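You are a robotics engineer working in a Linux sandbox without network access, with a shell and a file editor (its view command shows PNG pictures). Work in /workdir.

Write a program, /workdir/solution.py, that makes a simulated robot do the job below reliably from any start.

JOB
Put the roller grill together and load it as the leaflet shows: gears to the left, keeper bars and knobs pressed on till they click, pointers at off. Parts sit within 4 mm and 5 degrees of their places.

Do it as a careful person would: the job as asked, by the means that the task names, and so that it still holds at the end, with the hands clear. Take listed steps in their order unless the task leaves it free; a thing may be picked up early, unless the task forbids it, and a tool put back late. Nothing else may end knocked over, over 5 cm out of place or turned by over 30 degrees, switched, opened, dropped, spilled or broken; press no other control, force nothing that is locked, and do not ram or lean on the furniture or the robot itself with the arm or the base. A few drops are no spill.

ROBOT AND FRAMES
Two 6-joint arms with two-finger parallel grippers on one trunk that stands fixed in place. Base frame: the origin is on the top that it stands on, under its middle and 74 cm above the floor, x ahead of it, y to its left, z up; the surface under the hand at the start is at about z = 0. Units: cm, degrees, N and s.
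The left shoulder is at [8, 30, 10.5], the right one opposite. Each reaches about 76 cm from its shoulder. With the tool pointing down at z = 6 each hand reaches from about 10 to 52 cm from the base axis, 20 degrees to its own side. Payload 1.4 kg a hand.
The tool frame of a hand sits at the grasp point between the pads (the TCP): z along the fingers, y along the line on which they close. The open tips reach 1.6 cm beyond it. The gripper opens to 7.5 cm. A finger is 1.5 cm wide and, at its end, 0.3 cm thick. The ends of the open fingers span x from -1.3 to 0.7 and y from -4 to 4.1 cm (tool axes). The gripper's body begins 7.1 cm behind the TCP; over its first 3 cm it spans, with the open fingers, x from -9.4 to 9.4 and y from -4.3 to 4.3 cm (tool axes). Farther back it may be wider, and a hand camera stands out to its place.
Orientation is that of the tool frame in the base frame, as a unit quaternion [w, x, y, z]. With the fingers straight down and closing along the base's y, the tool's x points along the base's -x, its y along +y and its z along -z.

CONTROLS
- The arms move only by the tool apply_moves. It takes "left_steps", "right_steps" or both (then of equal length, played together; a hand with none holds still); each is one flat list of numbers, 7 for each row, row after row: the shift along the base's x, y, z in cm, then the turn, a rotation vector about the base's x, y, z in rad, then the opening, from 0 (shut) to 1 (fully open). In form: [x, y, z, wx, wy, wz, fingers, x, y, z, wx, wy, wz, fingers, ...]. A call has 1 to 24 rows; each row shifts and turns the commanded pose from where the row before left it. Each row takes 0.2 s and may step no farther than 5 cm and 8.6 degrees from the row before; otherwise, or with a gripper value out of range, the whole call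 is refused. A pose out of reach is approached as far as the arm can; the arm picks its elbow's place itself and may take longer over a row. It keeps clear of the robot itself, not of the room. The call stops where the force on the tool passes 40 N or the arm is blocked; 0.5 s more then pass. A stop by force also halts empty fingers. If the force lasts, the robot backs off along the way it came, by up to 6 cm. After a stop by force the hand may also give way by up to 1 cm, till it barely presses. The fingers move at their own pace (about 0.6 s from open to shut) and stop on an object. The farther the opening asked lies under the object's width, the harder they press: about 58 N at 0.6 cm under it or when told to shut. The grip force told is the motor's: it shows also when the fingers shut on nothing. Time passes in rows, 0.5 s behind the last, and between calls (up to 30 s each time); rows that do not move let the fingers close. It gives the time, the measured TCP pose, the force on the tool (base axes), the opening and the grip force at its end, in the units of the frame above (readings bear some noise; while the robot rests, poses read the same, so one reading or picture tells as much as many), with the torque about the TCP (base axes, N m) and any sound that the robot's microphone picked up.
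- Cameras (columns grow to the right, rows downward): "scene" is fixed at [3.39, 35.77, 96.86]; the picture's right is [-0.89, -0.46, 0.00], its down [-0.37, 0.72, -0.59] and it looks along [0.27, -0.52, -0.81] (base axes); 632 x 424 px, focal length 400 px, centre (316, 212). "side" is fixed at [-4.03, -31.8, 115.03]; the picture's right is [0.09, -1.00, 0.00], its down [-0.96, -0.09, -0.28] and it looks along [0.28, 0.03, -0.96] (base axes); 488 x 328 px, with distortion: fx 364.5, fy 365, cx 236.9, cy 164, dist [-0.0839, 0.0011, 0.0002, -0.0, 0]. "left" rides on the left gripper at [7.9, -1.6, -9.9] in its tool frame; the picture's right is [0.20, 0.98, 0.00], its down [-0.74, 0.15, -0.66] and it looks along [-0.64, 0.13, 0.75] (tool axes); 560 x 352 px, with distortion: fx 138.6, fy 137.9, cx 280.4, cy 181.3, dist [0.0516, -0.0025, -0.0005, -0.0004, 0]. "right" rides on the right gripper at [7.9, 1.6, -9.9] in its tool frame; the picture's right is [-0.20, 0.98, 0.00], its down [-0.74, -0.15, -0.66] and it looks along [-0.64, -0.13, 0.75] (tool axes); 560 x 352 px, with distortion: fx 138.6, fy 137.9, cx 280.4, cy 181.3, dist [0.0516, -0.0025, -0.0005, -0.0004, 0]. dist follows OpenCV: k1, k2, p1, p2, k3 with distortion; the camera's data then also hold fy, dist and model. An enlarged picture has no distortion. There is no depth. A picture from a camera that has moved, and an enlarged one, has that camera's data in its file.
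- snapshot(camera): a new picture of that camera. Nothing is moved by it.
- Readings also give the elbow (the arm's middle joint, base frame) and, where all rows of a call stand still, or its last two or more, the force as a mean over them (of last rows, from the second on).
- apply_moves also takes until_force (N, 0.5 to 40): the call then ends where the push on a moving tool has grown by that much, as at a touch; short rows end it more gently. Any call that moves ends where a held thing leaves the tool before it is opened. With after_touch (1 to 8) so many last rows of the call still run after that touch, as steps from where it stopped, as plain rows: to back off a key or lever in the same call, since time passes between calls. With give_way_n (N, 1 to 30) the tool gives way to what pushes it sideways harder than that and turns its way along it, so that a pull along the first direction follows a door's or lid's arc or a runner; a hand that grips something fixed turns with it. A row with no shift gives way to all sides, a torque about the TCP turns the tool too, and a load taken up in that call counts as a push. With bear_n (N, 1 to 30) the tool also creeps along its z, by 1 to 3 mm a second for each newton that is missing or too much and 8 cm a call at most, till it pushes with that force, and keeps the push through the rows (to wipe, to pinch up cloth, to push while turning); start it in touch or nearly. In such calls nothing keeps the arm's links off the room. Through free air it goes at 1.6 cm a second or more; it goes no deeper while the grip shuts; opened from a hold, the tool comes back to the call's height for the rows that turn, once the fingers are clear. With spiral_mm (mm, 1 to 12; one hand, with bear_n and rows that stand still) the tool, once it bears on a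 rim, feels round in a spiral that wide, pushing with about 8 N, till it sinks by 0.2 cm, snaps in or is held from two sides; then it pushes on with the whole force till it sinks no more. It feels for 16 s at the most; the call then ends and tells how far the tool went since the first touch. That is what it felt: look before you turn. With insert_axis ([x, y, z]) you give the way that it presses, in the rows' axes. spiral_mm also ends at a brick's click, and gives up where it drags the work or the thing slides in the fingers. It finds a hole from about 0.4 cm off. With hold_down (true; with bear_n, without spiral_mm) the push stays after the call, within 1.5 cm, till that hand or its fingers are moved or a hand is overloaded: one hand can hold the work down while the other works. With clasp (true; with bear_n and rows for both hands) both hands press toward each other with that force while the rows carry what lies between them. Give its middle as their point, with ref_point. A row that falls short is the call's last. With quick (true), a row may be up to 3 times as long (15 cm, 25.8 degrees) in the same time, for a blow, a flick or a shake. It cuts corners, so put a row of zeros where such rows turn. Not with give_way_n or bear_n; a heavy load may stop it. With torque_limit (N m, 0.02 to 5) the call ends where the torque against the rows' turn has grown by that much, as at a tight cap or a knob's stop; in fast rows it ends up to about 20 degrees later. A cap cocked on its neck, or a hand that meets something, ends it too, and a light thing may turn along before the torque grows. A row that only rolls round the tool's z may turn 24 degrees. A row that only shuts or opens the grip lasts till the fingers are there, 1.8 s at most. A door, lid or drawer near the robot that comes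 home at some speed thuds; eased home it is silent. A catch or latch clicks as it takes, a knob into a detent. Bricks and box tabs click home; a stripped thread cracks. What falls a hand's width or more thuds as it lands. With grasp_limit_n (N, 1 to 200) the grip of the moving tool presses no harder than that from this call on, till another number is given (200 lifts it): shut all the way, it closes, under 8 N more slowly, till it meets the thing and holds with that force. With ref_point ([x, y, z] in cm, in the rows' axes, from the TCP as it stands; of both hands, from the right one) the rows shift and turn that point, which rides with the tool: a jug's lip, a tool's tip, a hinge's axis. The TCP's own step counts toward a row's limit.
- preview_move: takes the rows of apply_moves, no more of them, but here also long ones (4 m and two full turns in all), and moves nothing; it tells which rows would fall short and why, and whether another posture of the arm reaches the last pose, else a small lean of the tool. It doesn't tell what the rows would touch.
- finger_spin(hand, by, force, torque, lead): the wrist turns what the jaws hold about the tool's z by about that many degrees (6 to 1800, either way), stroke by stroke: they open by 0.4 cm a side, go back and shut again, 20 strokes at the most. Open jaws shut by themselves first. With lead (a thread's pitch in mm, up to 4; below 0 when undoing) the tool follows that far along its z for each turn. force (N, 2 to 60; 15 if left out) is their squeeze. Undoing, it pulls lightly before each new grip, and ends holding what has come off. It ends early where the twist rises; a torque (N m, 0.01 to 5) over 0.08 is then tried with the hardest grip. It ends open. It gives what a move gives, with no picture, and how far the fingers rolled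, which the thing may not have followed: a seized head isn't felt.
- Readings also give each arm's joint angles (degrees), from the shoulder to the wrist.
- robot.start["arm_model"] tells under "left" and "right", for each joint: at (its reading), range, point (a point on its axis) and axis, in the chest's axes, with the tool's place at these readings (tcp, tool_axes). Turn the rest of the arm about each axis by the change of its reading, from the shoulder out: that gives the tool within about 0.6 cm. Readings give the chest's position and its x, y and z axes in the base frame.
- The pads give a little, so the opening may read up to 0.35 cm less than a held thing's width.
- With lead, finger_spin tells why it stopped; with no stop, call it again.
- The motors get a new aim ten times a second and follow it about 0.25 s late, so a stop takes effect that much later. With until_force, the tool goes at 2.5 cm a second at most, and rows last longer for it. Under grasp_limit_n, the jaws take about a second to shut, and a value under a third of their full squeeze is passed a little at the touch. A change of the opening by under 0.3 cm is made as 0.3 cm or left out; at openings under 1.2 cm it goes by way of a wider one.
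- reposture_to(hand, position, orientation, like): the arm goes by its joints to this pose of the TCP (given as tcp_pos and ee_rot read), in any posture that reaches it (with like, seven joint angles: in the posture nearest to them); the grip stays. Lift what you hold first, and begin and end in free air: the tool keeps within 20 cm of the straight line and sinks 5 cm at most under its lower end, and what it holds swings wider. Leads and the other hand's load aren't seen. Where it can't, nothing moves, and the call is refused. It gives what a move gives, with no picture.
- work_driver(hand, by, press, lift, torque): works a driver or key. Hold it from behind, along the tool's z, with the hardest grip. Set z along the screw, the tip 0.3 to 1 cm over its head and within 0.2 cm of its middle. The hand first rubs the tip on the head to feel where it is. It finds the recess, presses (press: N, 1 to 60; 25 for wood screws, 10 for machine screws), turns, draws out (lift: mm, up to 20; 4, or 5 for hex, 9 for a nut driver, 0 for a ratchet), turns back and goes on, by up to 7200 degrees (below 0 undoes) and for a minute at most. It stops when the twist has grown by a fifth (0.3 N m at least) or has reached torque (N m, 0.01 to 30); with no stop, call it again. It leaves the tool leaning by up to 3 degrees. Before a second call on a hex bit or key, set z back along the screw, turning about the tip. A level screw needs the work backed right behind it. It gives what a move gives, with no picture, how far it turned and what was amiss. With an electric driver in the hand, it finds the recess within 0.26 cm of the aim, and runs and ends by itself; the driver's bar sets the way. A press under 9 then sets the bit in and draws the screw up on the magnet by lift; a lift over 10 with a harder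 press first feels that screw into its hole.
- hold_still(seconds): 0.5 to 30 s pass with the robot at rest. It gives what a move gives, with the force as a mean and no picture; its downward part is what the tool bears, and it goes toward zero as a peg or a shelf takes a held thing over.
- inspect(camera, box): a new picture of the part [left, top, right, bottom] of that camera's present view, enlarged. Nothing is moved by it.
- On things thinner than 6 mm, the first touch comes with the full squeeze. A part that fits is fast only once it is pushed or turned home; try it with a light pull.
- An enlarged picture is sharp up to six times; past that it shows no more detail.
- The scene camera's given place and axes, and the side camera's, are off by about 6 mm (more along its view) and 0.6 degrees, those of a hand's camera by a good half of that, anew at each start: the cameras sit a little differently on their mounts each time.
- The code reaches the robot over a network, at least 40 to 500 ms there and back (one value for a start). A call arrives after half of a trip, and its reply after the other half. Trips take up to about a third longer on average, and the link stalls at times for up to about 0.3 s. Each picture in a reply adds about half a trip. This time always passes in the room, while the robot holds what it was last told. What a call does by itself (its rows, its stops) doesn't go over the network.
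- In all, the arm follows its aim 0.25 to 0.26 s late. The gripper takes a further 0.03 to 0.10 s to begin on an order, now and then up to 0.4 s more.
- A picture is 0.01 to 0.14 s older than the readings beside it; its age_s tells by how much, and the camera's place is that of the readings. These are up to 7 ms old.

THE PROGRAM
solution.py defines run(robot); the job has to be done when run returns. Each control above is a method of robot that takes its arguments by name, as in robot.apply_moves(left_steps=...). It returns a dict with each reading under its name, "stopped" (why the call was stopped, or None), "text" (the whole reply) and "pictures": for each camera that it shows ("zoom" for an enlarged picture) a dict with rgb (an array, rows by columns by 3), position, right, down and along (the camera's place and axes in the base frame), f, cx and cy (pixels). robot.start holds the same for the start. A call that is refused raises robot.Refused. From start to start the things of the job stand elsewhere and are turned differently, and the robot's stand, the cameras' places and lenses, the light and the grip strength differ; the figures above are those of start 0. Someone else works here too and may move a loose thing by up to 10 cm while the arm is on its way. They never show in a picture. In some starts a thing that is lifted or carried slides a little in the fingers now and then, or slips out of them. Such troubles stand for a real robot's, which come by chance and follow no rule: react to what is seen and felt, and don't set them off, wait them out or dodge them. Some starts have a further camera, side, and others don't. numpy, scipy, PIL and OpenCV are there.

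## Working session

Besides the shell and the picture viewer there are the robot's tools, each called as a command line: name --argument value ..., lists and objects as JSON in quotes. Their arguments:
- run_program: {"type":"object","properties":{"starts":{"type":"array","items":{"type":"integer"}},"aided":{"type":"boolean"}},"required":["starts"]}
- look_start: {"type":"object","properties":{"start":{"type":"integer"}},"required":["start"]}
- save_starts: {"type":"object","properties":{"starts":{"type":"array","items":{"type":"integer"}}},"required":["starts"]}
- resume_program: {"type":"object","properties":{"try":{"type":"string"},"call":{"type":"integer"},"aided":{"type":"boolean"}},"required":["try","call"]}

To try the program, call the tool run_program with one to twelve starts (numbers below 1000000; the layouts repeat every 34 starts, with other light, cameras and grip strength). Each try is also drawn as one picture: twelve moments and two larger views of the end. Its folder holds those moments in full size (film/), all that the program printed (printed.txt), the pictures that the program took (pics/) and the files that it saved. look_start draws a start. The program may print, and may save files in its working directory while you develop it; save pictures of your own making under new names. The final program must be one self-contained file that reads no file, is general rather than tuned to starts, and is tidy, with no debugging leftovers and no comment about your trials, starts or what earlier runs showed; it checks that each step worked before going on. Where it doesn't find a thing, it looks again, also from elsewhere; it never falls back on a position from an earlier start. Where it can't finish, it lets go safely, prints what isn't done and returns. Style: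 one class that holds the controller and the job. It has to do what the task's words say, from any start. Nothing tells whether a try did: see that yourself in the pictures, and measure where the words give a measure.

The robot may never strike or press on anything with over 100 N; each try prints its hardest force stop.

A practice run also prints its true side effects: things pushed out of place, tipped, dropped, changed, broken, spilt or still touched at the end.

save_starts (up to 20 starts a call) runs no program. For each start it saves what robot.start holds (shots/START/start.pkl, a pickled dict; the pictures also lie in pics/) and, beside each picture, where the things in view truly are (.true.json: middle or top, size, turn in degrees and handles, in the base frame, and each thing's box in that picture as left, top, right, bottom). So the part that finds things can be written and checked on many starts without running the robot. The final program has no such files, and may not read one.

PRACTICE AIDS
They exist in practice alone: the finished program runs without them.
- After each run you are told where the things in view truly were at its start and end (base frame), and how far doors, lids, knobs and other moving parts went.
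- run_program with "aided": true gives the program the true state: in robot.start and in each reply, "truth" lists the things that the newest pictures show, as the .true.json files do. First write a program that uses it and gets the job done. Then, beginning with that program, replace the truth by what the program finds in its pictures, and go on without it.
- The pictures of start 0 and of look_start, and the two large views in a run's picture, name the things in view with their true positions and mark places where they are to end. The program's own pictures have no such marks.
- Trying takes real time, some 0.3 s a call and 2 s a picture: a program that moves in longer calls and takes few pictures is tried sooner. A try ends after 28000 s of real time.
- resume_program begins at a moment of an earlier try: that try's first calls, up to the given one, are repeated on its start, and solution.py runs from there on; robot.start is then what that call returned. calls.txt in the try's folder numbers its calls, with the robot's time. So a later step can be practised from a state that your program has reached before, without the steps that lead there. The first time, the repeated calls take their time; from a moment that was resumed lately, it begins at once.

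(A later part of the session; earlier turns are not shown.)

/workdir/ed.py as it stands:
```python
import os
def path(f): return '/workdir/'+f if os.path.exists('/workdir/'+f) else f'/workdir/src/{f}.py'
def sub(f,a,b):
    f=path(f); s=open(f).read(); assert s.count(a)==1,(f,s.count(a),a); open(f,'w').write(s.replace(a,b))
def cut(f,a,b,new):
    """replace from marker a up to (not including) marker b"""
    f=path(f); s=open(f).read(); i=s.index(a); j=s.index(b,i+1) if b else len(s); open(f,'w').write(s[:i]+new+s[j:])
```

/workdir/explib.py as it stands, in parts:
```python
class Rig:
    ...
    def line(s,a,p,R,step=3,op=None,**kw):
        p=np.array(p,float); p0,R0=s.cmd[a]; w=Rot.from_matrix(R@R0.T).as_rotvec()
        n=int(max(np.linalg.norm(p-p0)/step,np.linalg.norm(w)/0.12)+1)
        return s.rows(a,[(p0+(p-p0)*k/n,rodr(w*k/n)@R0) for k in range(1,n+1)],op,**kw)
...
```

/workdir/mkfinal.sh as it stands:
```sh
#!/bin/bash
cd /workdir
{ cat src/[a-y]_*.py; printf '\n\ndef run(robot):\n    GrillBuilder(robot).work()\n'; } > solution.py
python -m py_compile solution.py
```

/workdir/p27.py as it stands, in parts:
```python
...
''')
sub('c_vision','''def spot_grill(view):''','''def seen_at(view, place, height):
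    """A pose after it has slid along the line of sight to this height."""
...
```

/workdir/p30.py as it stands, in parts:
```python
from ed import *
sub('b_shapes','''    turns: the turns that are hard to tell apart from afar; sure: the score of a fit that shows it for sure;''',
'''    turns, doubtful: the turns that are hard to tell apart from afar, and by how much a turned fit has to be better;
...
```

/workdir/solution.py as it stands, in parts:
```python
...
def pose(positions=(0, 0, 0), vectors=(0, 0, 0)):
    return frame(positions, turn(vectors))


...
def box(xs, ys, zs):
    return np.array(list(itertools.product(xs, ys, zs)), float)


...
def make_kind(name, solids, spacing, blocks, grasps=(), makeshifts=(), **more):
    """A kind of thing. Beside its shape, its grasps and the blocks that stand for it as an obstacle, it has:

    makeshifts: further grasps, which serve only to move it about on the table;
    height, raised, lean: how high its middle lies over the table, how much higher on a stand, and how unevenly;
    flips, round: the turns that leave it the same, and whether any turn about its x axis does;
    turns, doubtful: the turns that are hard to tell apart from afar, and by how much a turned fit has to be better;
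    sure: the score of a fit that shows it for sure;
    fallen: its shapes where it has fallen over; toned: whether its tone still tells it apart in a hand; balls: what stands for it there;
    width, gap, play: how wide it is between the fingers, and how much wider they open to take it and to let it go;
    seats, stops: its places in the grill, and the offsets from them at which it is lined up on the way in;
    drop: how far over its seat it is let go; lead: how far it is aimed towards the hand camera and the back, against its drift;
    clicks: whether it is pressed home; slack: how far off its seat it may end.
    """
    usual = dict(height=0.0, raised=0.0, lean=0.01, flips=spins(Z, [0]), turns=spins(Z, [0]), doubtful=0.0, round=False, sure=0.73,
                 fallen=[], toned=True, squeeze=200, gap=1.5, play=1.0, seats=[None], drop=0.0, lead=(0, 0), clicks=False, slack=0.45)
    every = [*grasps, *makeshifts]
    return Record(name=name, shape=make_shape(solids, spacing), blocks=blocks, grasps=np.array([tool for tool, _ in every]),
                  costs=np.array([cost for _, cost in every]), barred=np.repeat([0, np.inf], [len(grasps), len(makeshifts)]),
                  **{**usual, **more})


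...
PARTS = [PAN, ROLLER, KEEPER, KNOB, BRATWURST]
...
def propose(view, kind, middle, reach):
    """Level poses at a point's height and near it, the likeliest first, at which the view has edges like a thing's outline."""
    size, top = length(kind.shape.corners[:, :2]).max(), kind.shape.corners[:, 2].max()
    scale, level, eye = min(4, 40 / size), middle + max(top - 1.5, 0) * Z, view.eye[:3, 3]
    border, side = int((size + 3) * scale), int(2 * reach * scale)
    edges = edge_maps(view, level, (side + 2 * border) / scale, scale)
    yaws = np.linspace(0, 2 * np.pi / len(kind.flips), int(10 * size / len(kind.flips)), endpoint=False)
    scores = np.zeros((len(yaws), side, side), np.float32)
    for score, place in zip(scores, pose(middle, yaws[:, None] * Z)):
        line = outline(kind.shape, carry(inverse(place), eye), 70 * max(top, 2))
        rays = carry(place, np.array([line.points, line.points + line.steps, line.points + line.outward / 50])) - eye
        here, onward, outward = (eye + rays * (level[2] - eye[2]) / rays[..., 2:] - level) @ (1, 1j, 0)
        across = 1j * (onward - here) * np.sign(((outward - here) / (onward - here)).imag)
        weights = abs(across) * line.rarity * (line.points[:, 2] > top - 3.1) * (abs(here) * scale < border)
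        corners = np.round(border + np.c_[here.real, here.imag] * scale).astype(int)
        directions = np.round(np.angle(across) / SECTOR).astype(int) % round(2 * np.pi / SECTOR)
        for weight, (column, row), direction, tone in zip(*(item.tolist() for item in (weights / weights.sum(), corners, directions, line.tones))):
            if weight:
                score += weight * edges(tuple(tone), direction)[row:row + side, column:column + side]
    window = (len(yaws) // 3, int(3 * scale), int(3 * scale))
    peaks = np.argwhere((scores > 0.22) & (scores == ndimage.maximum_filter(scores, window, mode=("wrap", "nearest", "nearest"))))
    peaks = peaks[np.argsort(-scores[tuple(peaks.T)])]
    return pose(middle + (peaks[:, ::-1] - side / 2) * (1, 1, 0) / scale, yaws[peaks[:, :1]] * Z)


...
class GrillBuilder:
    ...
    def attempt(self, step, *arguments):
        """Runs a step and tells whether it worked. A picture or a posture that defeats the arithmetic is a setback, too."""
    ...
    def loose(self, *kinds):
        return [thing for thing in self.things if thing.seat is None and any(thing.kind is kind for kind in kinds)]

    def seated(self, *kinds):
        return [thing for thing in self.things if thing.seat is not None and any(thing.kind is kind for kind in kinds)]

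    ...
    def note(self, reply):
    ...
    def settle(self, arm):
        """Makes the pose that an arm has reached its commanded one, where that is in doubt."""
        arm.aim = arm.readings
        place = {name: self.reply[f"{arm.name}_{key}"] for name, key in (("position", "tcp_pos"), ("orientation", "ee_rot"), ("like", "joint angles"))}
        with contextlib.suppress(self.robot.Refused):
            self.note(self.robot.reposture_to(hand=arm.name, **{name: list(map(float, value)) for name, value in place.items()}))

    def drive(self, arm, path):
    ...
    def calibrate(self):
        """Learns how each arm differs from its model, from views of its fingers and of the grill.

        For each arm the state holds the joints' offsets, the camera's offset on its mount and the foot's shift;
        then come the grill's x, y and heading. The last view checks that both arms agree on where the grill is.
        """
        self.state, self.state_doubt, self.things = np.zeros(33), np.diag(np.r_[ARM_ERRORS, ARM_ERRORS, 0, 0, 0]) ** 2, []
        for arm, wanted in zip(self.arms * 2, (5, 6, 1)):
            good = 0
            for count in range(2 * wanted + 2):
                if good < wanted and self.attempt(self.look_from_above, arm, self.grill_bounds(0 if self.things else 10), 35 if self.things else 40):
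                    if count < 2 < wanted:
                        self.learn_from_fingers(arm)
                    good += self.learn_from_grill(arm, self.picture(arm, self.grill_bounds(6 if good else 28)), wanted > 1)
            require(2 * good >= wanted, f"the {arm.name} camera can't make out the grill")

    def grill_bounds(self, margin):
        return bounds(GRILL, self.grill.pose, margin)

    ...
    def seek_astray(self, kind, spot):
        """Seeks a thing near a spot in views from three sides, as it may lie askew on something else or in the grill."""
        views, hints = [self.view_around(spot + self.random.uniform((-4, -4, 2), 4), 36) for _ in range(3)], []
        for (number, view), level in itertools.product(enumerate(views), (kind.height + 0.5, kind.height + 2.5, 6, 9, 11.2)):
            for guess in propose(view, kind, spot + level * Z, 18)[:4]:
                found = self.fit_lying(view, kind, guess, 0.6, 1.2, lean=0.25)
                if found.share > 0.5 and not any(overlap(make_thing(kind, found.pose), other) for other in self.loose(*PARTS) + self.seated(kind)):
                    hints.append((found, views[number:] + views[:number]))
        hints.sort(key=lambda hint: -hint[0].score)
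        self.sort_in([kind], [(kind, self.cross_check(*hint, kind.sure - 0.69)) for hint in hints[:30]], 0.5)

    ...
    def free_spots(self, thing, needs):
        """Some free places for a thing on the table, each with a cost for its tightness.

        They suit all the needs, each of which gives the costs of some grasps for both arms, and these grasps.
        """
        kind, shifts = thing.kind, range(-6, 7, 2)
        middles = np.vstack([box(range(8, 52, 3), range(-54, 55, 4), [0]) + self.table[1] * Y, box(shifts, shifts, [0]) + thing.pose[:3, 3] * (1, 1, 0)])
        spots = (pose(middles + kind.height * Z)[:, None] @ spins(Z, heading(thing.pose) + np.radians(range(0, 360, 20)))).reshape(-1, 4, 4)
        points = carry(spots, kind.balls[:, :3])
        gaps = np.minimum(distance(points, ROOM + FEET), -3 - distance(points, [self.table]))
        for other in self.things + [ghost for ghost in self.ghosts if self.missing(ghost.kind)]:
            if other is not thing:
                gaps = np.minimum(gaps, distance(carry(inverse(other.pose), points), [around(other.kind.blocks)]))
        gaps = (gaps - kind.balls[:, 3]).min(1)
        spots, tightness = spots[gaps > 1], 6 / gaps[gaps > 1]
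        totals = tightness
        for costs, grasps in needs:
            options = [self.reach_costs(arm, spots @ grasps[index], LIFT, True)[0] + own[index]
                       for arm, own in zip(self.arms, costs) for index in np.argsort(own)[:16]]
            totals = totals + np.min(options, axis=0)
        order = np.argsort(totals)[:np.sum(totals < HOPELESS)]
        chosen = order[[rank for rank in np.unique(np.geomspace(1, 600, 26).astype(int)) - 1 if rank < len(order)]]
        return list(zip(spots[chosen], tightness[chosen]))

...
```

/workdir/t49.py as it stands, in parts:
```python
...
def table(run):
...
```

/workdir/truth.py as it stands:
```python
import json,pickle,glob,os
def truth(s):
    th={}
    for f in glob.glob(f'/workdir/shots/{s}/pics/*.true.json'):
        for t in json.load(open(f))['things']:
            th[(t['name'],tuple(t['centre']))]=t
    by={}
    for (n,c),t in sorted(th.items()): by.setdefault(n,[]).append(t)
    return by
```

```bash
cd /workdir && cat > p31.py <<'E'
from ed import *
sub('c_vision','''        for weight, (column, row), direction, tone in zip(*(item.tolist() for item in (weights / weights.sum(), corners, directions, line.tones))):
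''','''        samples = zip(*(item.tolist() for item in (weights / weights.sum(), corners, directions, line.tones)))
        for weight, (column, row), direction, tone in samples:
''')
sub('e_move','''        place = {name: self.reply[f"{arm.name}_{key}"] for name, key in (("position", "tcp_pos"), ("orientation", "ee_rot"), ("like", "joint angles"))}
        with contextlib.suppress(self.robot.Refused):
            self.note(self.robot.reposture_to(hand=arm.name, **{name: list(map(float, value)) for name, value in place.items()}))
''','''        position, orientation, like = (list(map(float, self.reply[f"{arm.name}_{key}"])) for key in ("tcp_pos", "ee_rot", "joint angles"))
        with contextlib.suppress(self.robot.Refused):
            self.note(self.robot.reposture_to(hand=arm.name, position=position, orientation=orientation, like=like))
''')
sub('f_see','''                if good < wanted and self.attempt(self.look_from_above, arm, self.grill_bounds(0 if self.things else 10), 35 if self.things else 40):
''','''                margin, reach = (0, 35) if self.things else (10, 40)
                if good < wanted and self.attempt(self.look_from_above, arm, self.grill_bounds(margin), reach):
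''')
sub('f_see','''for _ in range(3)], []
        for (number, view)''','''for _ in range(3)], []
        known = self.loose(*PARTS) + self.seated(kind)
        for (number, view)''')
sub('f_see','''for other in self.loose(*PARTS) + self.seated(kind)):
                    hints''','''for other in known):
                    hints''')
sub('g_plan','''        middles = np.vstack([box(range(8, 52, 3), range(-54, 55, 4), [0]) + self.table[1] * Y, box(shifts, shifts, [0]) + thing.pose[:3, 3] * (1, 1, 0)])
''','''        middles = np.vstack([box(range(8, 52, 3), range(-54, 55, 4), [0]) + self.table[1] * Y,
                             box(shifts, shifts, [0]) + thing.pose[:3, 3] * (1, 1, 0)])
''')
sub('b_shapes','''    sure: the score of a fit that shows it for sure;
    fallen: its shapes where it has fallen over; toned: whether its tone still tells it apart in a hand; balls: what stands for it there;
''','''    sure: the score of a fit that shows it for sure; fallen: its shapes where it has fallen over;
    toned: whether its tone still tells it apart in a hand; balls: what stands for it there; squeeze: the hardest grip it bears;
''')
E
python p31.py && python mock.py 10 | cut -c1-200 && ./mkfinal.sh && tail -25 solution.py && grep -n "open(\|pickle\|import " solution.py
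```

```text
10 dr: R1 | ro: L1 L1 L1 L1 L2 | ke: R2 R0 | kn: L3 L14>L0 | br: R2 R2 R2 R2 14s
    def assemble(self):
        for arm in self.arms:
            self.settle(arm)
        for arm in self.arms:
            self.park(arm)
        require(any(self.attempt(self.calibrate) for _ in range(3)), self.trouble)
        self.find_leaflet()
        self.search(self.quarters(0), PARTS, 10)
        self.unseen = []
        for kind in PARTS:
            self.fill_seats(kind)

    def work(self):
        if not self.attempt(self.assemble):
            left = [f"{len(self.vacant(kind))} x {kind.name}" for kind in PARTS if self.vacant(kind)]
            print(f"Stopped: {self.trouble}. Not in place: {', '.join(left)}.")
        for arm in self.arms:
            if arm.load and not self.attempt(self.lay_aside, arm) and arm.load:
                self.attempt(self.set_down, arm)
            self.attempt(self.park, arm)



def run(robot):
    GrillBuilder(robot).work()
6:import contextlib
7:import functools
8:import itertools
9:import re
10:from types import SimpleNamespace as Record
12:import cv2
13:import numpy as np
14:from scipy import ndimage
15:from scipy.linalg import block_diag
16:from scipy.spatial import ConvexHull
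17:from scipy.spatial.transform import Rotation
```

```bash
cd /workdir && python - <<'E'
s=open('src/h_job.py').read().rstrip('\n')+'\n'; open('src/h_job.py','w').write(s)
E
./mkfinal.sh && tail -6 solution.py && python - <<'E'
import re
s=open('/workdir/solution.py').read(); print(len(re.findall(r'\n{4,}',s)), [s[m.end():m.end()+40] for m in re.finditer(r'\n\n\n    ',s)])
E
```

```text
                self.attempt(self.set_down, arm)
            self.attempt(self.park, arm)


def run(robot):
    GrillBuilder(robot).work()
0 []
```

run_program --starts '[465,466,467,468,469,470,471,472,473,474,475,476]'

```text
start 465: the program ran to its end; ended at 984 s after 716 calls; force stops 0; side effects: none; picture: runs/057_start465/film.png
truly, at the start (base frame, cm): roller grill middle [31.8, -9.3, 5.6], turned -84.0 degrees; drip pan middle [27.7, -36.8, 1.2], turned -90.0 degrees; steel roller middle [18.8, 22.6, 1.4], turned -94.0 degrees; steel roller middle [30.7, 23.9, 2.7], turned -92.0 degrees; steel roller middle [35.5, 23.7, 2.7], turned -92.0 degrees; steel roller middle [40.3, 23.6, 2.7], turned -92.0 degrees; steel roller middle [45.1, 23.4, 2.7], turned -92.0 degrees; bratwurst middle [59.8, -32.8, 2.1], turned -2.0 degrees; bratwurst middle [59.6, -37.2, 2.1], turned -2.0 degrees; bratwurst middle [47.2, -59.2, 1.1], turned 159.0 degrees; bratwurst middle [59.3, -46.0, 2.1], turned -2.0 degrees; keeper bar middle [32.3, -49.0, 0.7], turned -90.0 degrees; dial knob middle [54.9, 23.3, 1.0], turned 158.0 degrees; keeper bar middle [26.7, -54.2, 0.7], turned 83.0 degrees; dial knob middle [51.6, 34.1, 1.0], turned 102.0 degrees; roller rest middle [35.5, 23.7, 1.4], turned -92.0 degrees
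truly, at the end (base frame, cm): roller grill middle [31.8, -9.3, 5.6], turned -84.0 degrees; drip pan middle [31.4, -13.3, 2.4], turned -84.0 degrees; steel roller middle [39.4, -12.3, 7.8], turned -84.0 degrees; steel roller middle [35.8, -12.7, 7.8], turned -84.0 degrees; steel roller middle [28.6, -13.3, 7.8], turned -84.0 degrees; steel roller middle [32.2, -13.3, 7.8], turned -84.0 degrees; steel roller middle [25.1, -14.1, 7.8], turned -84.0 degrees; bratwurst middle [30.4, -13.1, 9.4], turned 96.0 degrees; bratwurst middle [34.0, -12.9, 9.4], turned 96.0 degrees; bratwurst middle [37.6, -12.4, 9.3], turned -84.0 degrees; bratwurst middle [26.9, -13.7, 9.3], turned 96.0 degrees; keeper bar middle [31.1, -2.9, 10.7], turned -84.0 degrees; dial knob middle [26.4, 1.1, 11.0], turned -83.0 degrees; keeper bar middle [33.3, -23.3, 10.7], turned 96.0 degrees; dial knob middle [36.0, 2.2, 11.0], turned -83.0 degrees; roller rest middle [35.6, 23.7, 1.4], turned -92.0 degrees

start 466: the program ran to its end; ended at 1016 s after 710 calls; force stops 0; side effects: none; picture: runs/057_start466/film.png
truly, at the start (base frame, cm): roller grill middle [36.7, -9.0, 5.6], turned -94.0 degrees; drip pan middle [31.6, -38.4, 1.2], turned -96.0 degrees; steel roller middle [18.9, 16.2, 1.4], turned 78.0 degrees; steel roller middle [31.7, 20.0, 2.7], turned -90.0 degrees; steel roller middle [36.5, 20.0, 2.7], turned -90.0 degrees; steel roller middle [41.3, 20.0, 2.7], turned -90.0 degrees; steel roller middle [46.1, 20.0, 2.7], turned -90.0 degrees; bratwurst middle [52.2, -32.5, 2.1], turned -2.0 degrees; bratwurst middle [52.1, -36.9, 2.1], turned -2.0 degrees; bratwurst middle [52.5, -55.7, 1.1], turned -16.0 degrees; bratwurst middle [51.8, -45.7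, 2.1], turned -2.0 degrees; keeper bar middle [30.9, -54.6, 0.7], turned 95.0 degrees; dial knob middle [54.5, 22.2, 1.0], turned -114.0 degrees; keeper bar middle [26.4, -62.6, 0.7], turned -85.0 degrees; dial knob middle [55.5, 33.6, 1.0], turned -13.0 degrees; roller rest middle [36.5, 20.0, 1.4], turned -90.0 degrees
truly, at the end (base frame, cm): roller grill middle [36.7, -9.0, 5.6], turned -94.0 degrees; drip pan middle [35.8, -12.5, 2.4], turned -94.0 degrees; steel roller middle [29.3, -12.2, 7.8], turned -94.0 degrees; steel roller middle [43.7, -13.1, 7.8], turned -94.0 degrees; steel roller middle [40.0, -13.0, 7.8], turned -94.0 degrees; steel roller middle [36.5, -12.8, 7.8], turned -94.0 degrees; steel roller middle [32.8, -12.6, 7.8], turned -94.0 degrees; bratwurst middle [34.7, -12.7, 9.3], turned 86.0 degrees; bratwurst middle [41.9, -13.2, 9.3], turned 86.0 degrees; bratwurst middle [31.0, -12.6, 9.4], turned 86.0 degrees; bratwurst middle [38.3, -13.1, 9.4], turned 86.0 degrees; keeper bar middle [37.1, -2.5, 10.7], turned 86.0 degrees; dial knob middle [42.8, 1.6, 11.0], turned -93.0 degrees; keeper bar middle [35.8, -23.1, 10.7], turned -94.0 degrees; dial knob middle [33.3, 2.2, 11.0], turned -94.0 degrees; sausage board middle [52.0, -39.3, 1.1], turned -2.0 degrees

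start 467: the program ran to its end; ended at 1187 s after 796 calls; force stops 0; side effects: none; picture: runs/057_start467/film.png
truly, at the start (base frame, cm): roller grill middle [32.2, -19.6, 5.6], turned -86.0 degrees; drip pan middle [29.9, -47.3, 1.2], turned -95.0 degrees; steel roller middle [16.5, 13.9, 1.4], turned 67.0 degrees; steel roller middle [29.2, 9.4, 2.7], turned -85.0 degrees; steel roller middle [34.0, 9.8, 2.7], turned -85.0 degrees; steel roller middle [38.8, 10.2, 2.7], turned -85.0 degrees; steel roller middle [43.6, 10.6, 2.7], turned -85.0 degrees; bratwurst middle [54.1, -44.5, 2.1], turned -10.0 degrees; bratwurst middle [53.4, -48.9, 2.1], turned -10.0 degrees; bratwurst middle [52.7, -53.2, 2.1], turned -10.0 degrees; bratwurst middle [51.2, -62.5, 1.5], turned 55.0 degrees; keeper bar middle [27.0, -62.6, 0.7], turned -91.0 degrees; dial knob middle [60.4, 13.8, 1.0], turned 157.0 degrees; keeper bar middle [17.8, -66.9, 0.7], turned -87.0 degrees; dial knob middle [51.2, 27.0, 1.0], turned 27.0 degrees; roller rest middle [34.0, 9.8, 1.4], turned -85.0 degrees
truly, at the end (base frame, cm): roller grill middle [32.2, -19.6, 5.6], turned -86.0 degrees; drip pan middle [31.4, -23.3, 2.4], turned -86.0 degrees; steel roller middle [39.7, -23.0, 7.8], turned -86.0 degrees; steel roller middle [36.1, -23.0, 7.8], turned -86.0 degrees; steel roller middle [32.4, -23.4, 7.8], turned -86.0 degrees; steel roller middle [28.8, -23.5, 7.8], turned -86.0 degrees; steel roller middle [25.2, -23.9, 7.8], turned -86.0 degrees; bratwurst middle [37.9, -23.1, 9.4], turned 94.0 degrees; bratwurst middle [34.2, -23.2, 9.3], turned 94.0 degrees; bratwurst middle [30.6, -23.5, 9.3], turned 94.0 degrees; bratwurst middle [27.0, -23.7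, 9.4], turned -86.0 degrees; keeper bar middle [31.8, -13.1, 10.7], turned -87.0 degrees; dial knob middle [27.3, -8.9, 11.0], turned -86.0 degrees; keeper bar middle [33.1, -33.6, 10.7], turned -86.0 degrees; dial knob middle [36.9, -8.3, 11.0], turned -86.0 degrees; sausage board middle [53.0, -51.0, 1.1], turned -10.0 degrees

start 468: the program ran to its end; ended at 1301 s after 730 calls; force stops 0; side effects: none; picture: runs/057_start468/film.png
truly, at the start (base frame, cm): roller grill middle [40.2, -8.5, 5.6], turned -88.0 degrees; drip pan middle [33.4, -37.5, 1.2], turned -93.0 degrees; steel roller middle [25.0, 24.0, 2.7], turned -96.0 degrees; steel roller middle [29.8, 23.5, 2.7], turned -96.0 degrees; steel roller middle [34.5, 23.1, 2.7], turned -96.0 degrees; steel roller middle [39.3, 22.6, 2.7], turned -96.0 degrees; steel roller middle [44.1, 22.2, 2.7], turned -96.0 degrees; bratwurst middle [66.7, -54.0, 1.1], turned -99.0 degrees; bratwurst middle [46.3, -60.9, 1.1], turned -86.0 degrees; bratwurst middle [53.8, -45.3, 2.1], turned -3.0 degrees; bratwurst middle [51.9, -57.1, 1.4], turned -79.0 degrees; keeper bar middle [32.5, -49.8, 0.7], turned -90.0 degrees; dial knob middle [51.3, 21.0, 1.0], turned -138.0 degrees; keeper bar middle [24.4, -58.4, 0.7], turned 62.0 degrees; dial knob middle [62.6, 27.7, 1.0], turned -152.0 degrees; roller rest middle [34.5, 23.1, 1.4], turned -96.0 degrees
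truly, at the end (base frame, cm): roller grill middle [40.2, -8.5, 5.6], turned -88.0 degrees; drip pan middle [39.5, -12.3, 2.4], turned -88.0 degrees; steel roller middle [47.5, -12.0, 7.8], turned -88.0 degrees; steel roller middle [43.9, -12.1, 7.8], turned -88.0 degrees; steel roller middle [40.3, -12.3, 7.8], turned -88.0 degrees; steel roller middle [36.7, -12.3, 7.8], turned -88.0 degrees; steel roller middle [33.1, -12.7, 7.8], turned -88.0 degrees; bratwurst middle [34.9, -12.5, 9.4], turned -88.0 degrees; bratwurst middle [42.1, -12.3, 9.3], turned 92.0 degrees; bratwurst middle [45.7, -12.2, 9.4], turned 92.0 degrees; bratwurst middle [38.5, -12.3, 9.3], turned 92.0 degrees; keeper bar middle [40.0, -2.0, 10.7], turned -88.0 degrees; dial knob middle [45.2, 2.7, 11.0], turned -89.0 degrees; keeper bar middle [40.6, -22.5, 10.7], turned 92.0 degrees; dial knob middle [35.6, 2.4, 11.0], turned -89.0 degrees; sausage board middle [53.8, -43.0, 1.1], turned -3.0 degrees

start 469: the program ran to its end; ended at 1275 s after 777 calls; force stops 0; side effects: none; picture: runs/057_start469/film.png
truly, at the start (base frame, cm): roller grill middle [38.6, -5.0, 5.6], turned -84.0 degrees; drip pan middle [30.5, -32.5, 1.2], turned -86.0 degrees; steel roller middle [22.0, 18.8, 1.4], turned 92.0 degrees; steel roller middle [31.7, 25.0, 2.7], turned -90.0 degrees; steel roller middle [36.5, 25.0, 2.7], turned -90.0 degrees; steel roller middle [41.3, 25.0, 2.7], turned -90.0 degrees; steel roller middle [46.1, 25.0, 2.7], turned -90.0 degrees; bratwurst middle [61.3, -51.6, 1.1], turned 12.0 degrees; bratwurst middle [59.5, -32.7, 2.1], turned -12.0 degrees; bratwurst middle [58.6, -37.0, 2.1], turned -12.0 degrees; bratwurst middle [57.7, -41.3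, 2.1], turned -12.0 degrees; keeper bar middle [27.0, -48.2, 0.7], turned -85.0 degrees; dial knob middle [51.9, 28.5, 1.0], turned -171.0 degrees; keeper bar middle [35.7, -57.5, 0.7], turned 77.0 degrees; dial knob middle [55.2, 36.3, 1.0], turned 115.0 degrees; roller rest middle [36.5, 25.0, 1.4], turned -90.0 degrees
truly, at the end (base frame, cm): roller grill middle [38.6, -5.0, 5.6], turned -84.0 degrees; drip pan middle [38.2, -8.9, 2.4], turned -84.0 degrees; steel roller middle [31.8, -9.3, 7.8], turned -84.0 degrees; steel roller middle [46.2, -8.1, 7.8], turned -84.0 degrees; steel roller middle [42.6, -8.2, 7.8], turned -84.0 degrees; steel roller middle [35.4, -9.3, 7.8], turned -84.0 degrees; steel roller middle [39.0, -8.7, 7.8], turned -84.0 degrees; bratwurst middle [33.6, -9.0, 9.3], turned 96.0 degrees; bratwurst middle [37.2, -8.6, 9.3], turned 96.0 degrees; bratwurst middle [40.8, -8.3, 9.4], turned 96.0 degrees; bratwurst middle [44.4, -8.4, 9.4], turned 96.0 degrees; keeper bar middle [37.9, 1.5, 10.7], turned -84.0 degrees; dial knob middle [42.9, 6.5, 11.0], turned -84.0 degrees; keeper bar middle [40.0, -19.0, 10.7], turned 96.0 degrees; dial knob middle [33.3, 5.5, 11.0], turned -85.0 degrees

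start 470: the program ran to its end; ended at 1182 s after 732 calls; force stops 0; side effects: none; picture: runs/057_start470/film.png
truly, at the start (base frame, cm): roller grill middle [39.5, 6.8, 5.6], turned -89.0 degrees; drip pan middle [32.9, -20.0, 1.2], turned -84.0 degrees; steel roller middle [18.4, 39.2, 1.4], turned -110.0 degrees; steel roller middle [29.0, 36.5, 2.7], turned -87.0 degrees; steel roller middle [33.8, 36.7, 2.7], turned -87.0 degrees; steel roller middle [38.6, 37.0, 2.7], turned -87.0 degrees; steel roller middle [43.4, 37.3, 2.7], turned -87.0 degrees; bratwurst middle [56.1, -19.1, 2.1], turned -3.0 degrees; bratwurst middle [59.8, -23.7, 2.1], turned -178.0 degrees; bratwurst middle [55.6, -27.9, 2.1], turned -3.0 degrees; bratwurst middle [50.7, -39.7, 1.1], turned -27.0 degrees; keeper bar middle [31.5, -38.8, 0.7], turned -116.0 degrees; dial knob middle [61.0, 33.8, 1.0], turned -171.0 degrees; keeper bar middle [39.8, -50.5, 0.7], turned -100.0 degrees; dial knob middle [57.8, 43.4, 1.0], turned -169.0 degrees; roller rest middle [33.8, 36.7, 1.4], turned -87.0 degrees
truly, at the end (base frame, cm): roller grill middle [39.5, 6.8, 5.6], turned -89.0 degrees; drip pan middle [38.8, 3.0, 2.4], turned -89.0 degrees; steel roller middle [32.3, 2.8, 7.8], turned -89.0 degrees; steel roller middle [35.9, 2.9, 7.8], turned -89.0 degrees; steel roller middle [39.5, 2.9, 7.8], turned -89.0 degrees; steel roller middle [46.8, 3.2, 7.8], turned -89.0 degrees; steel roller middle [43.2, 2.9, 7.8], turned -89.0 degrees; bratwurst middle [37.7, 2.8, 9.3], turned 91.0 degrees; bratwurst middle [34.1, 2.8, 9.4], turned -89.0 degrees; bratwurst middle [41.4, 3.0, 9.3], turned 91.0 degrees; bratwurst middle [45.0, 3.0, 9.4], turned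 91.0 degrees; keeper bar middle [39.7, -7.3, 10.7], turned -89.0 degrees; dial knob middle [35.0, 17.7, 11.0], turned -89.0 degrees; keeper bar middle [39.3, 13.3, 10.7], turned -89.0 degrees; dial knob middle [44.6, 17.9, 11.0], turned -88.0 degrees; roller rest middle [33.8, 36.7, 1.4], turned -87.0 degrees

start 471: the program ran to its end; ended at 1077 s after 745 calls; force stops 0; side effects: none; picture: runs/057_start471/film.png
truly, at the start (base frame, cm): roller grill middle [29.6, -7.9, 5.6], turned 177.0 degrees; drip pan middle [25.7, -32.6, 1.2], turned -87.0 degrees; steel roller middle [17.4, 16.5, 1.4], turned -90.0 degrees; steel roller middle [27.4, 23.2, 2.7], turned -85.0 degrees; steel roller middle [32.1, 23.6, 2.7], turned -85.0 degrees; steel roller middle [36.9, 24.0, 2.7], turned -85.0 degrees; steel roller middle [41.7, 24.4, 2.7], turned -85.0 degrees; bratwurst middle [54.0, -28.5, 2.1], turned 10.0 degrees; bratwurst middle [54.1, -53.5, 1.1], turned 156.0 degrees; bratwurst middle [55.6, -37.1, 2.1], turned 10.0 degrees; bratwurst middle [31.5, -57.2, 1.1], turned 131.0 degrees; keeper bar middle [28.5, -45.9, 0.7], turned -91.0 degrees; dial knob middle [48.5, 24.1, 1.0], turned -109.0 degrees; keeper bar middle [27.5, -49.4, 0.7], turned -90.0 degrees; dial knob middle [62.0, 25.1, 1.0], turned -21.0 degrees; roller rest middle [32.1, 23.6, 1.4], turned -85.0 degrees
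truly, at the end (base frame, cm): roller grill middle [29.6, -7.9, 5.6], turned 177.0 degrees; drip pan middle [25.8, -6.7, 2.4], turned 177.0 degrees; steel roller middle [26.4, -0.5, 7.8], turned 177.0 degrees; steel roller middle [26.1, -4.1, 7.8], turned 177.0 degrees; steel roller middle [25.3, -14.9, 7.8], turned 177.0 degrees; steel roller middle [25.9, -7.7, 7.8], turned 177.0 degrees; steel roller middle [25.7, -11.2, 7.8], turned 177.0 degrees; bratwurst middle [25.9, -5.8, 9.4], turned -3.0 degrees; bratwurst middle [26.1, -2.3, 9.3], turned 177.0 degrees; bratwurst middle [25.5, -9.4, 9.4], turned -3.0 degrees; bratwurst middle [25.3, -13.1, 9.3], turned 177.0 degrees; keeper bar middle [36.1, -8.3, 10.7], turned -4.0 degrees; dial knob middle [40.2, -13.9, 11.0], turned 178.0 degrees; keeper bar middle [15.5, -7.1, 10.7], turned -4.0 degrees; dial knob middle [40.8, -4.4, 11.0], turned 176.0 degrees; roller rest middle [32.0, 23.6, 1.4], turned -85.0 degrees

start 472: the program ran to its end; ended at 1563 s after 909 calls; force stops 0; side effects: none; picture: runs/057_start472/film.png
truly, at the start (base frame, cm): roller grill middle [33.3, -16.1, 5.6], turned -90.0 degrees; drip pan middle [26.6, -42.5, 1.2], turned -89.0 degrees; steel roller middle [16.2, 13.2, 1.4], turned 86.0 degrees; steel roller middle [25.9, 18.1, 2.7], turned -89.0 degrees; steel roller middle [30.7, 18.2, 2.7], turned -89.0 degrees; steel roller middle [35.5, 18.3, 2.7], turned -89.0 degrees; steel roller middle [40.3, 18.3, 2.7], turned -89.0 degrees; bratwurst middle [56.4, -34.2, 1.1], turned 168.0 degrees; bratwurst middle [47.5, -43.3, 2.1], turned 0.0 degrees; bratwurst middle [49.0, -64.9, 1.1], turned -88.0 degrees; bratwurst middle [47.5, -52.1, 2.1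], turned 0.0 degrees; keeper bar middle [22.8, -55.1, 0.7], turned -90.0 degrees; dial knob middle [50.5, 13.8, 1.0], turned 86.0 degrees; keeper bar middle [28.2, -65.4, 0.7], turned -54.0 degrees; dial knob middle [60.3, 15.7, 1.0], turned 122.0 degrees; roller rest middle [30.7, 18.2, 1.4], turned -89.0 degrees
truly, at the end (base frame, cm): roller grill middle [33.3, -16.1, 5.6], turned -90.0 degrees; drip pan middle [32.6, -19.7, 2.4], turned -90.0 degrees; steel roller middle [36.9, -19.9, 7.8], turned -90.0 degrees; steel roller middle [40.5, -20.0, 7.8], turned -90.0 degrees; steel roller middle [33.3, -19.8, 7.8], turned -90.0 degrees; steel roller middle [29.7, -19.7, 7.8], turned -90.0 degrees; steel roller middle [26.1, -19.8, 7.8], turned -90.0 degrees; bratwurst middle [27.9, -19.9, 9.4], turned -90.0 degrees; bratwurst middle [38.7, -20.0, 9.3], turned 90.0 degrees; bratwurst middle [31.5, -19.8, 9.3], turned 90.0 degrees; bratwurst middle [35.1, -20.0, 9.4], turned 90.0 degrees; keeper bar middle [33.3, -9.6, 10.7], turned -90.0 degrees; dial knob middle [38.7, -5.1, 11.0], turned -90.0 degrees; keeper bar middle [33.3, -30.2, 10.7], turned 90.0 degrees; dial knob middle [29.1, -5.0, 11.0], turned -90.0 degrees; sausage board middle [47.5, -45.7, 1.1], turned 0.0 degrees

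start 473: the program ran to its end; ended at 1127 s after 807 calls; force stops 0; side effects: none; picture: runs/057_start473/film.png
truly, at the start (base frame, cm): roller grill middle [33.7, 21.3, 5.6], turned -87.0 degrees; drip pan middle [24.3, -7.1, 1.2], turned 86.0 degrees; steel roller middle [6.7, 45.6, 1.4], turned -37.0 degrees; steel roller middle [22.5, 49.4, 2.7], turned -80.0 degrees; steel roller middle [27.2, 50.3, 2.7], turned -80.0 degrees; steel roller middle [32.0, 51.1, 2.7], turned -80.0 degrees; steel roller middle [36.7, 52.0, 2.7], turned -80.0 degrees; bratwurst middle [52.6, -3.0, 2.1], turned -1.0 degrees; bratwurst middle [55.3, -27.4, 1.1], turned -151.0 degrees; bratwurst middle [52.5, -11.8, 2.1], turned -1.0 degrees; bratwurst middle [63.7, -5.2, 1.1], turned 98.0 degrees; keeper bar middle [31.1, -21.2, 0.7], turned -88.0 degrees; dial knob middle [62.6, 55.3, 1.0], turned -179.0 degrees; keeper bar middle [33.2, -30.8, 0.7], turned -61.0 degrees; dial knob middle [60.3, 61.3, 1.0], turned 127.0 degrees; roller rest middle [27.2, 50.3, 1.4], turned -80.0 degrees
truly, at the end (base frame, cm): roller grill middle [33.7, 21.3, 5.6], turned -87.0 degrees; drip pan middle [33.1, 17.3, 2.4], turned -87.0 degrees; steel roller middle [37.5, 17.6, 7.8], turned -87.0 degrees; steel roller middle [41.1, 18.0, 7.8], turned -87.0 degrees; steel roller middle [33.9, 17.5, 7.8], turned -87.0 degrees; steel roller middle [26.7, 17.2, 7.8], turned -87.0 degrees; steel roller middle [30.3, 17.4, 7.8], turned -87.0 degrees; bratwurst middle [39.3, 17.8, 9.3], turned -87.0 degrees; bratwurst middle [35.7, 17.6, 9.4], turned -87.0 degrees; bratwurst middle [32.1, 17.4, 9.3], turned 93.0 degrees; bratwurst middle [28.5, 17.1, 9.4], turned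 93.0 degrees; keeper bar middle [33.3, 27.8, 10.7], turned -87.0 degrees; dial knob middle [28.8, 32.0, 11.0], turned -87.0 degrees; keeper bar middle [34.5, 7.2, 10.7], turned -87.0 degrees; dial knob middle [38.4, 32.6, 11.0], turned -86.0 degrees; roller rest middle [27.3, 50.3, 1.4], turned -80.0 degrees

start 474: the program ran to its end; ended at 1212 s after 825 calls; force stops 0; side effects: none; picture: runs/057_start474/film.png
truly, at the start (base frame, cm): roller grill middle [38.3, -19.8, 5.6], turned -84.0 degrees; drip pan middle [31.6, -46.8, 1.2], turned -90.0 degrees; steel roller middle [15.9, 2.6, 1.4], turned -45.0 degrees; steel roller middle [29.7, 10.1, 2.7], turned -81.0 degrees; steel roller middle [34.4, 10.8, 2.7], turned -81.0 degrees; steel roller middle [39.2, 11.6, 2.7], turned -81.0 degrees; steel roller middle [43.9, 12.3, 2.7], turned -81.0 degrees; bratwurst middle [51.3, -43.1, 2.1], turned 3.0 degrees; bratwurst middle [65.2, -48.9, 1.1], turned -99.0 degrees; bratwurst middle [51.8, -51.9, 2.1], turned 3.0 degrees; bratwurst middle [52.0, -61.6, 1.5], turned -113.0 degrees; keeper bar middle [32.7, -61.9, 0.7], turned -90.0 degrees; dial knob middle [54.6, 8.4, 1.0], turned 161.0 degrees; keeper bar middle [27.8, -68.4, 0.7], turned 76.0 degrees; dial knob middle [59.1, 16.5, 1.0], turned -54.0 degrees; roller rest middle [34.4, 10.8, 1.4], turned -81.0 degrees
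truly, at the end (base frame, cm): roller grill middle [38.3, -19.8, 5.6], turned -84.0 degrees; drip pan middle [37.9, -23.7, 2.4], turned -84.0 degrees; steel roller middle [45.9, -22.9, 7.8], turned -84.0 degrees; steel roller middle [42.3, -23.2, 7.8], turned -84.0 degrees; steel roller middle [38.7, -23.4, 7.8], turned -84.0 degrees; steel roller middle [35.0, -23.9, 7.8], turned -84.0 degrees; steel roller middle [31.5, -24.2, 7.8], turned -84.0 degrees; bratwurst middle [44.1, -23.1, 9.4], turned 96.0 degrees; bratwurst middle [33.3, -24.3, 9.4], turned -84.0 degrees; bratwurst middle [40.5, -23.4, 9.4], turned 96.0 degrees; bratwurst middle [36.8, -23.7, 9.3], turned 96.0 degrees; keeper bar middle [37.6, -13.3, 10.7], turned -84.0 degrees; dial knob middle [42.6, -8.3, 11.0], turned -84.0 degrees; keeper bar middle [39.7, -33.8, 10.7], turned 96.0 degrees; dial knob middle [33.0, -9.3, 11.0], turned -83.0 degrees; sausage board middle [51.6, -49.7, 1.1], turned 3.0 degrees

start 475: the program ran to its end; ended at 1277 s after 808 calls; force stops 0; side effects: none; picture: runs/057_start475/film.png
truly, at the start (base frame, cm): roller grill middle [34.4, -7.7, 5.6], turned -89.0 degrees; drip pan middle [24.9, -36.3, 1.2], turned -86.0 degrees; steel roller middle [26.0, 22.6, 2.7], turned -80.0 degrees; steel roller middle [30.7, 23.4, 2.7], turned -80.0 degrees; steel roller middle [35.4, 24.3, 2.7], turned -80.0 degrees; steel roller middle [40.1, 25.1, 2.7], turned -80.0 degrees; steel roller middle [44.9, 25.9, 2.7], turned -80.0 degrees; bratwurst middle [51.9, -33.1, 2.1], turned 13.0 degrees; bratwurst middle [54.1, -55.2, 1.1], turned 12.0 degrees; bratwurst middle [54.0, -41.6, 2.1], turned 13.0 degrees; bratwurst middle [33.7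, -62.8, 1.1], turned 143.0 degrees; keeper bar middle [32.1, -49.6, 0.7], turned -89.0 degrees; dial knob middle [57.1, 20.1, 1.0], turned 152.0 degrees; keeper bar middle [25.9, -54.1, 0.7], turned -87.0 degrees; dial knob middle [58.4, 36.0, 1.0], turned -163.0 degrees; roller rest middle [35.4, 24.3, 1.4], turned -80.0 degrees
truly, at the end (base frame, cm): roller grill middle [34.4, -7.7, 5.6], turned -89.0 degrees; drip pan middle [33.7, -11.5, 2.4], turned -89.0 degrees; steel roller middle [34.4, -11.6, 7.8], turned -89.0 degrees; steel roller middle [41.7, -11.2, 7.8], turned -89.0 degrees; steel roller middle [30.9, -11.4, 7.8], turned -89.0 degrees; steel roller middle [38.1, -11.5, 7.8], turned -89.0 degrees; steel roller middle [27.2, -11.7, 7.8], turned -89.0 degrees; bratwurst middle [32.6, -11.5, 9.4], turned 91.0 degrees; bratwurst middle [29.0, -11.6, 9.3], turned 91.0 degrees; bratwurst middle [36.3, -11.5, 9.3], turned 91.0 degrees; bratwurst middle [39.9, -11.4, 9.4], turned -89.0 degrees; keeper bar middle [34.3, -1.2, 10.7], turned -89.0 degrees; dial knob middle [30.0, 3.3, 11.0], turned -89.0 degrees; keeper bar middle [34.7, -21.8, 10.7], turned -89.0 degrees; dial knob middle [39.6, 3.4, 11.0], turned -88.0 degrees; roller rest middle [35.4, 24.2, 1.4], turned -80.0 degrees

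start 476: the program ran to its end; ended at 1258 s after 775 calls; force stops 0; side effects: none; picture: runs/057_start476/film.png
truly, at the start (base frame, cm): roller grill middle [33.8, -18.8, 5.6], turned -89.0 degrees; drip pan middle [32.6, -47.3, 1.2], turned -86.0 degrees; steel roller middle [14.6, 8.5, 2.7], turned -78.0 degrees; steel roller middle [19.3, 9.5, 2.7], turned -78.0 degrees; steel roller middle [23.9, 10.6, 2.7], turned -78.0 degrees; steel roller middle [28.6, 11.6, 2.7], turned -78.0 degrees; steel roller middle [33.3, 12.6, 2.7], turned -78.0 degrees; bratwurst middle [57.6, -45.5, 2.1], turned 13.0 degrees; bratwurst middle [61.0, -57.0, 1.7], turned 120.0 degrees; bratwurst middle [33.0, -74.8, 1.1], turned -20.0 degrees; bratwurst middle [54.2, -69.1, 1.1], turned 164.0 degrees; keeper bar middle [32.7, -60.9, 0.7], turned -88.0 degrees; dial knob middle [47.7, 14.5, 1.0], turned -149.0 degrees; keeper bar middle [31.1, -66.6, 0.7], turned -91.0 degrees; dial knob middle [55.9, 18.4, 1.0], turned -140.0 degrees; roller rest middle [23.9, 10.6, 1.4], turned -78.0 degrees
truly, at the end (base frame, cm): roller grill middle [33.8, -18.8, 5.6], turned -89.0 degrees; drip pan middle [32.9, -22.5, 2.4], turned -89.0 degrees; steel roller middle [41.1, -22.3, 7.8], turned -89.0 degrees; steel roller middle [37.4, -22.4, 7.8], turned -89.0 degrees; steel roller middle [33.9, -22.5, 7.8], turned -89.0 degrees; steel roller middle [30.2, -22.7, 7.8], turned -89.0 degrees; steel roller middle [26.6, -22.6, 7.8], turned -89.0 degrees; bratwurst middle [35.6, -22.7, 9.4], turned 91.0 degrees; bratwurst middle [32.0, -22.7, 9.3], turned -89.0 degrees; bratwurst middle [39.2, -22.6, 9.3], turned 91.0 degrees; bratwurst middle [28.4,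 -22.8, 9.4], turned -89.0 degrees; keeper bar middle [33.6, -12.3, 10.7], turned -89.0 degrees; dial knob middle [39.0, -7.7, 11.0], turned -89.0 degrees; keeper bar middle [34.0, -32.9, 10.7], turned -89.0 degrees; dial knob middle [29.4, -7.9, 11.0], turned -90.0 degrees
```

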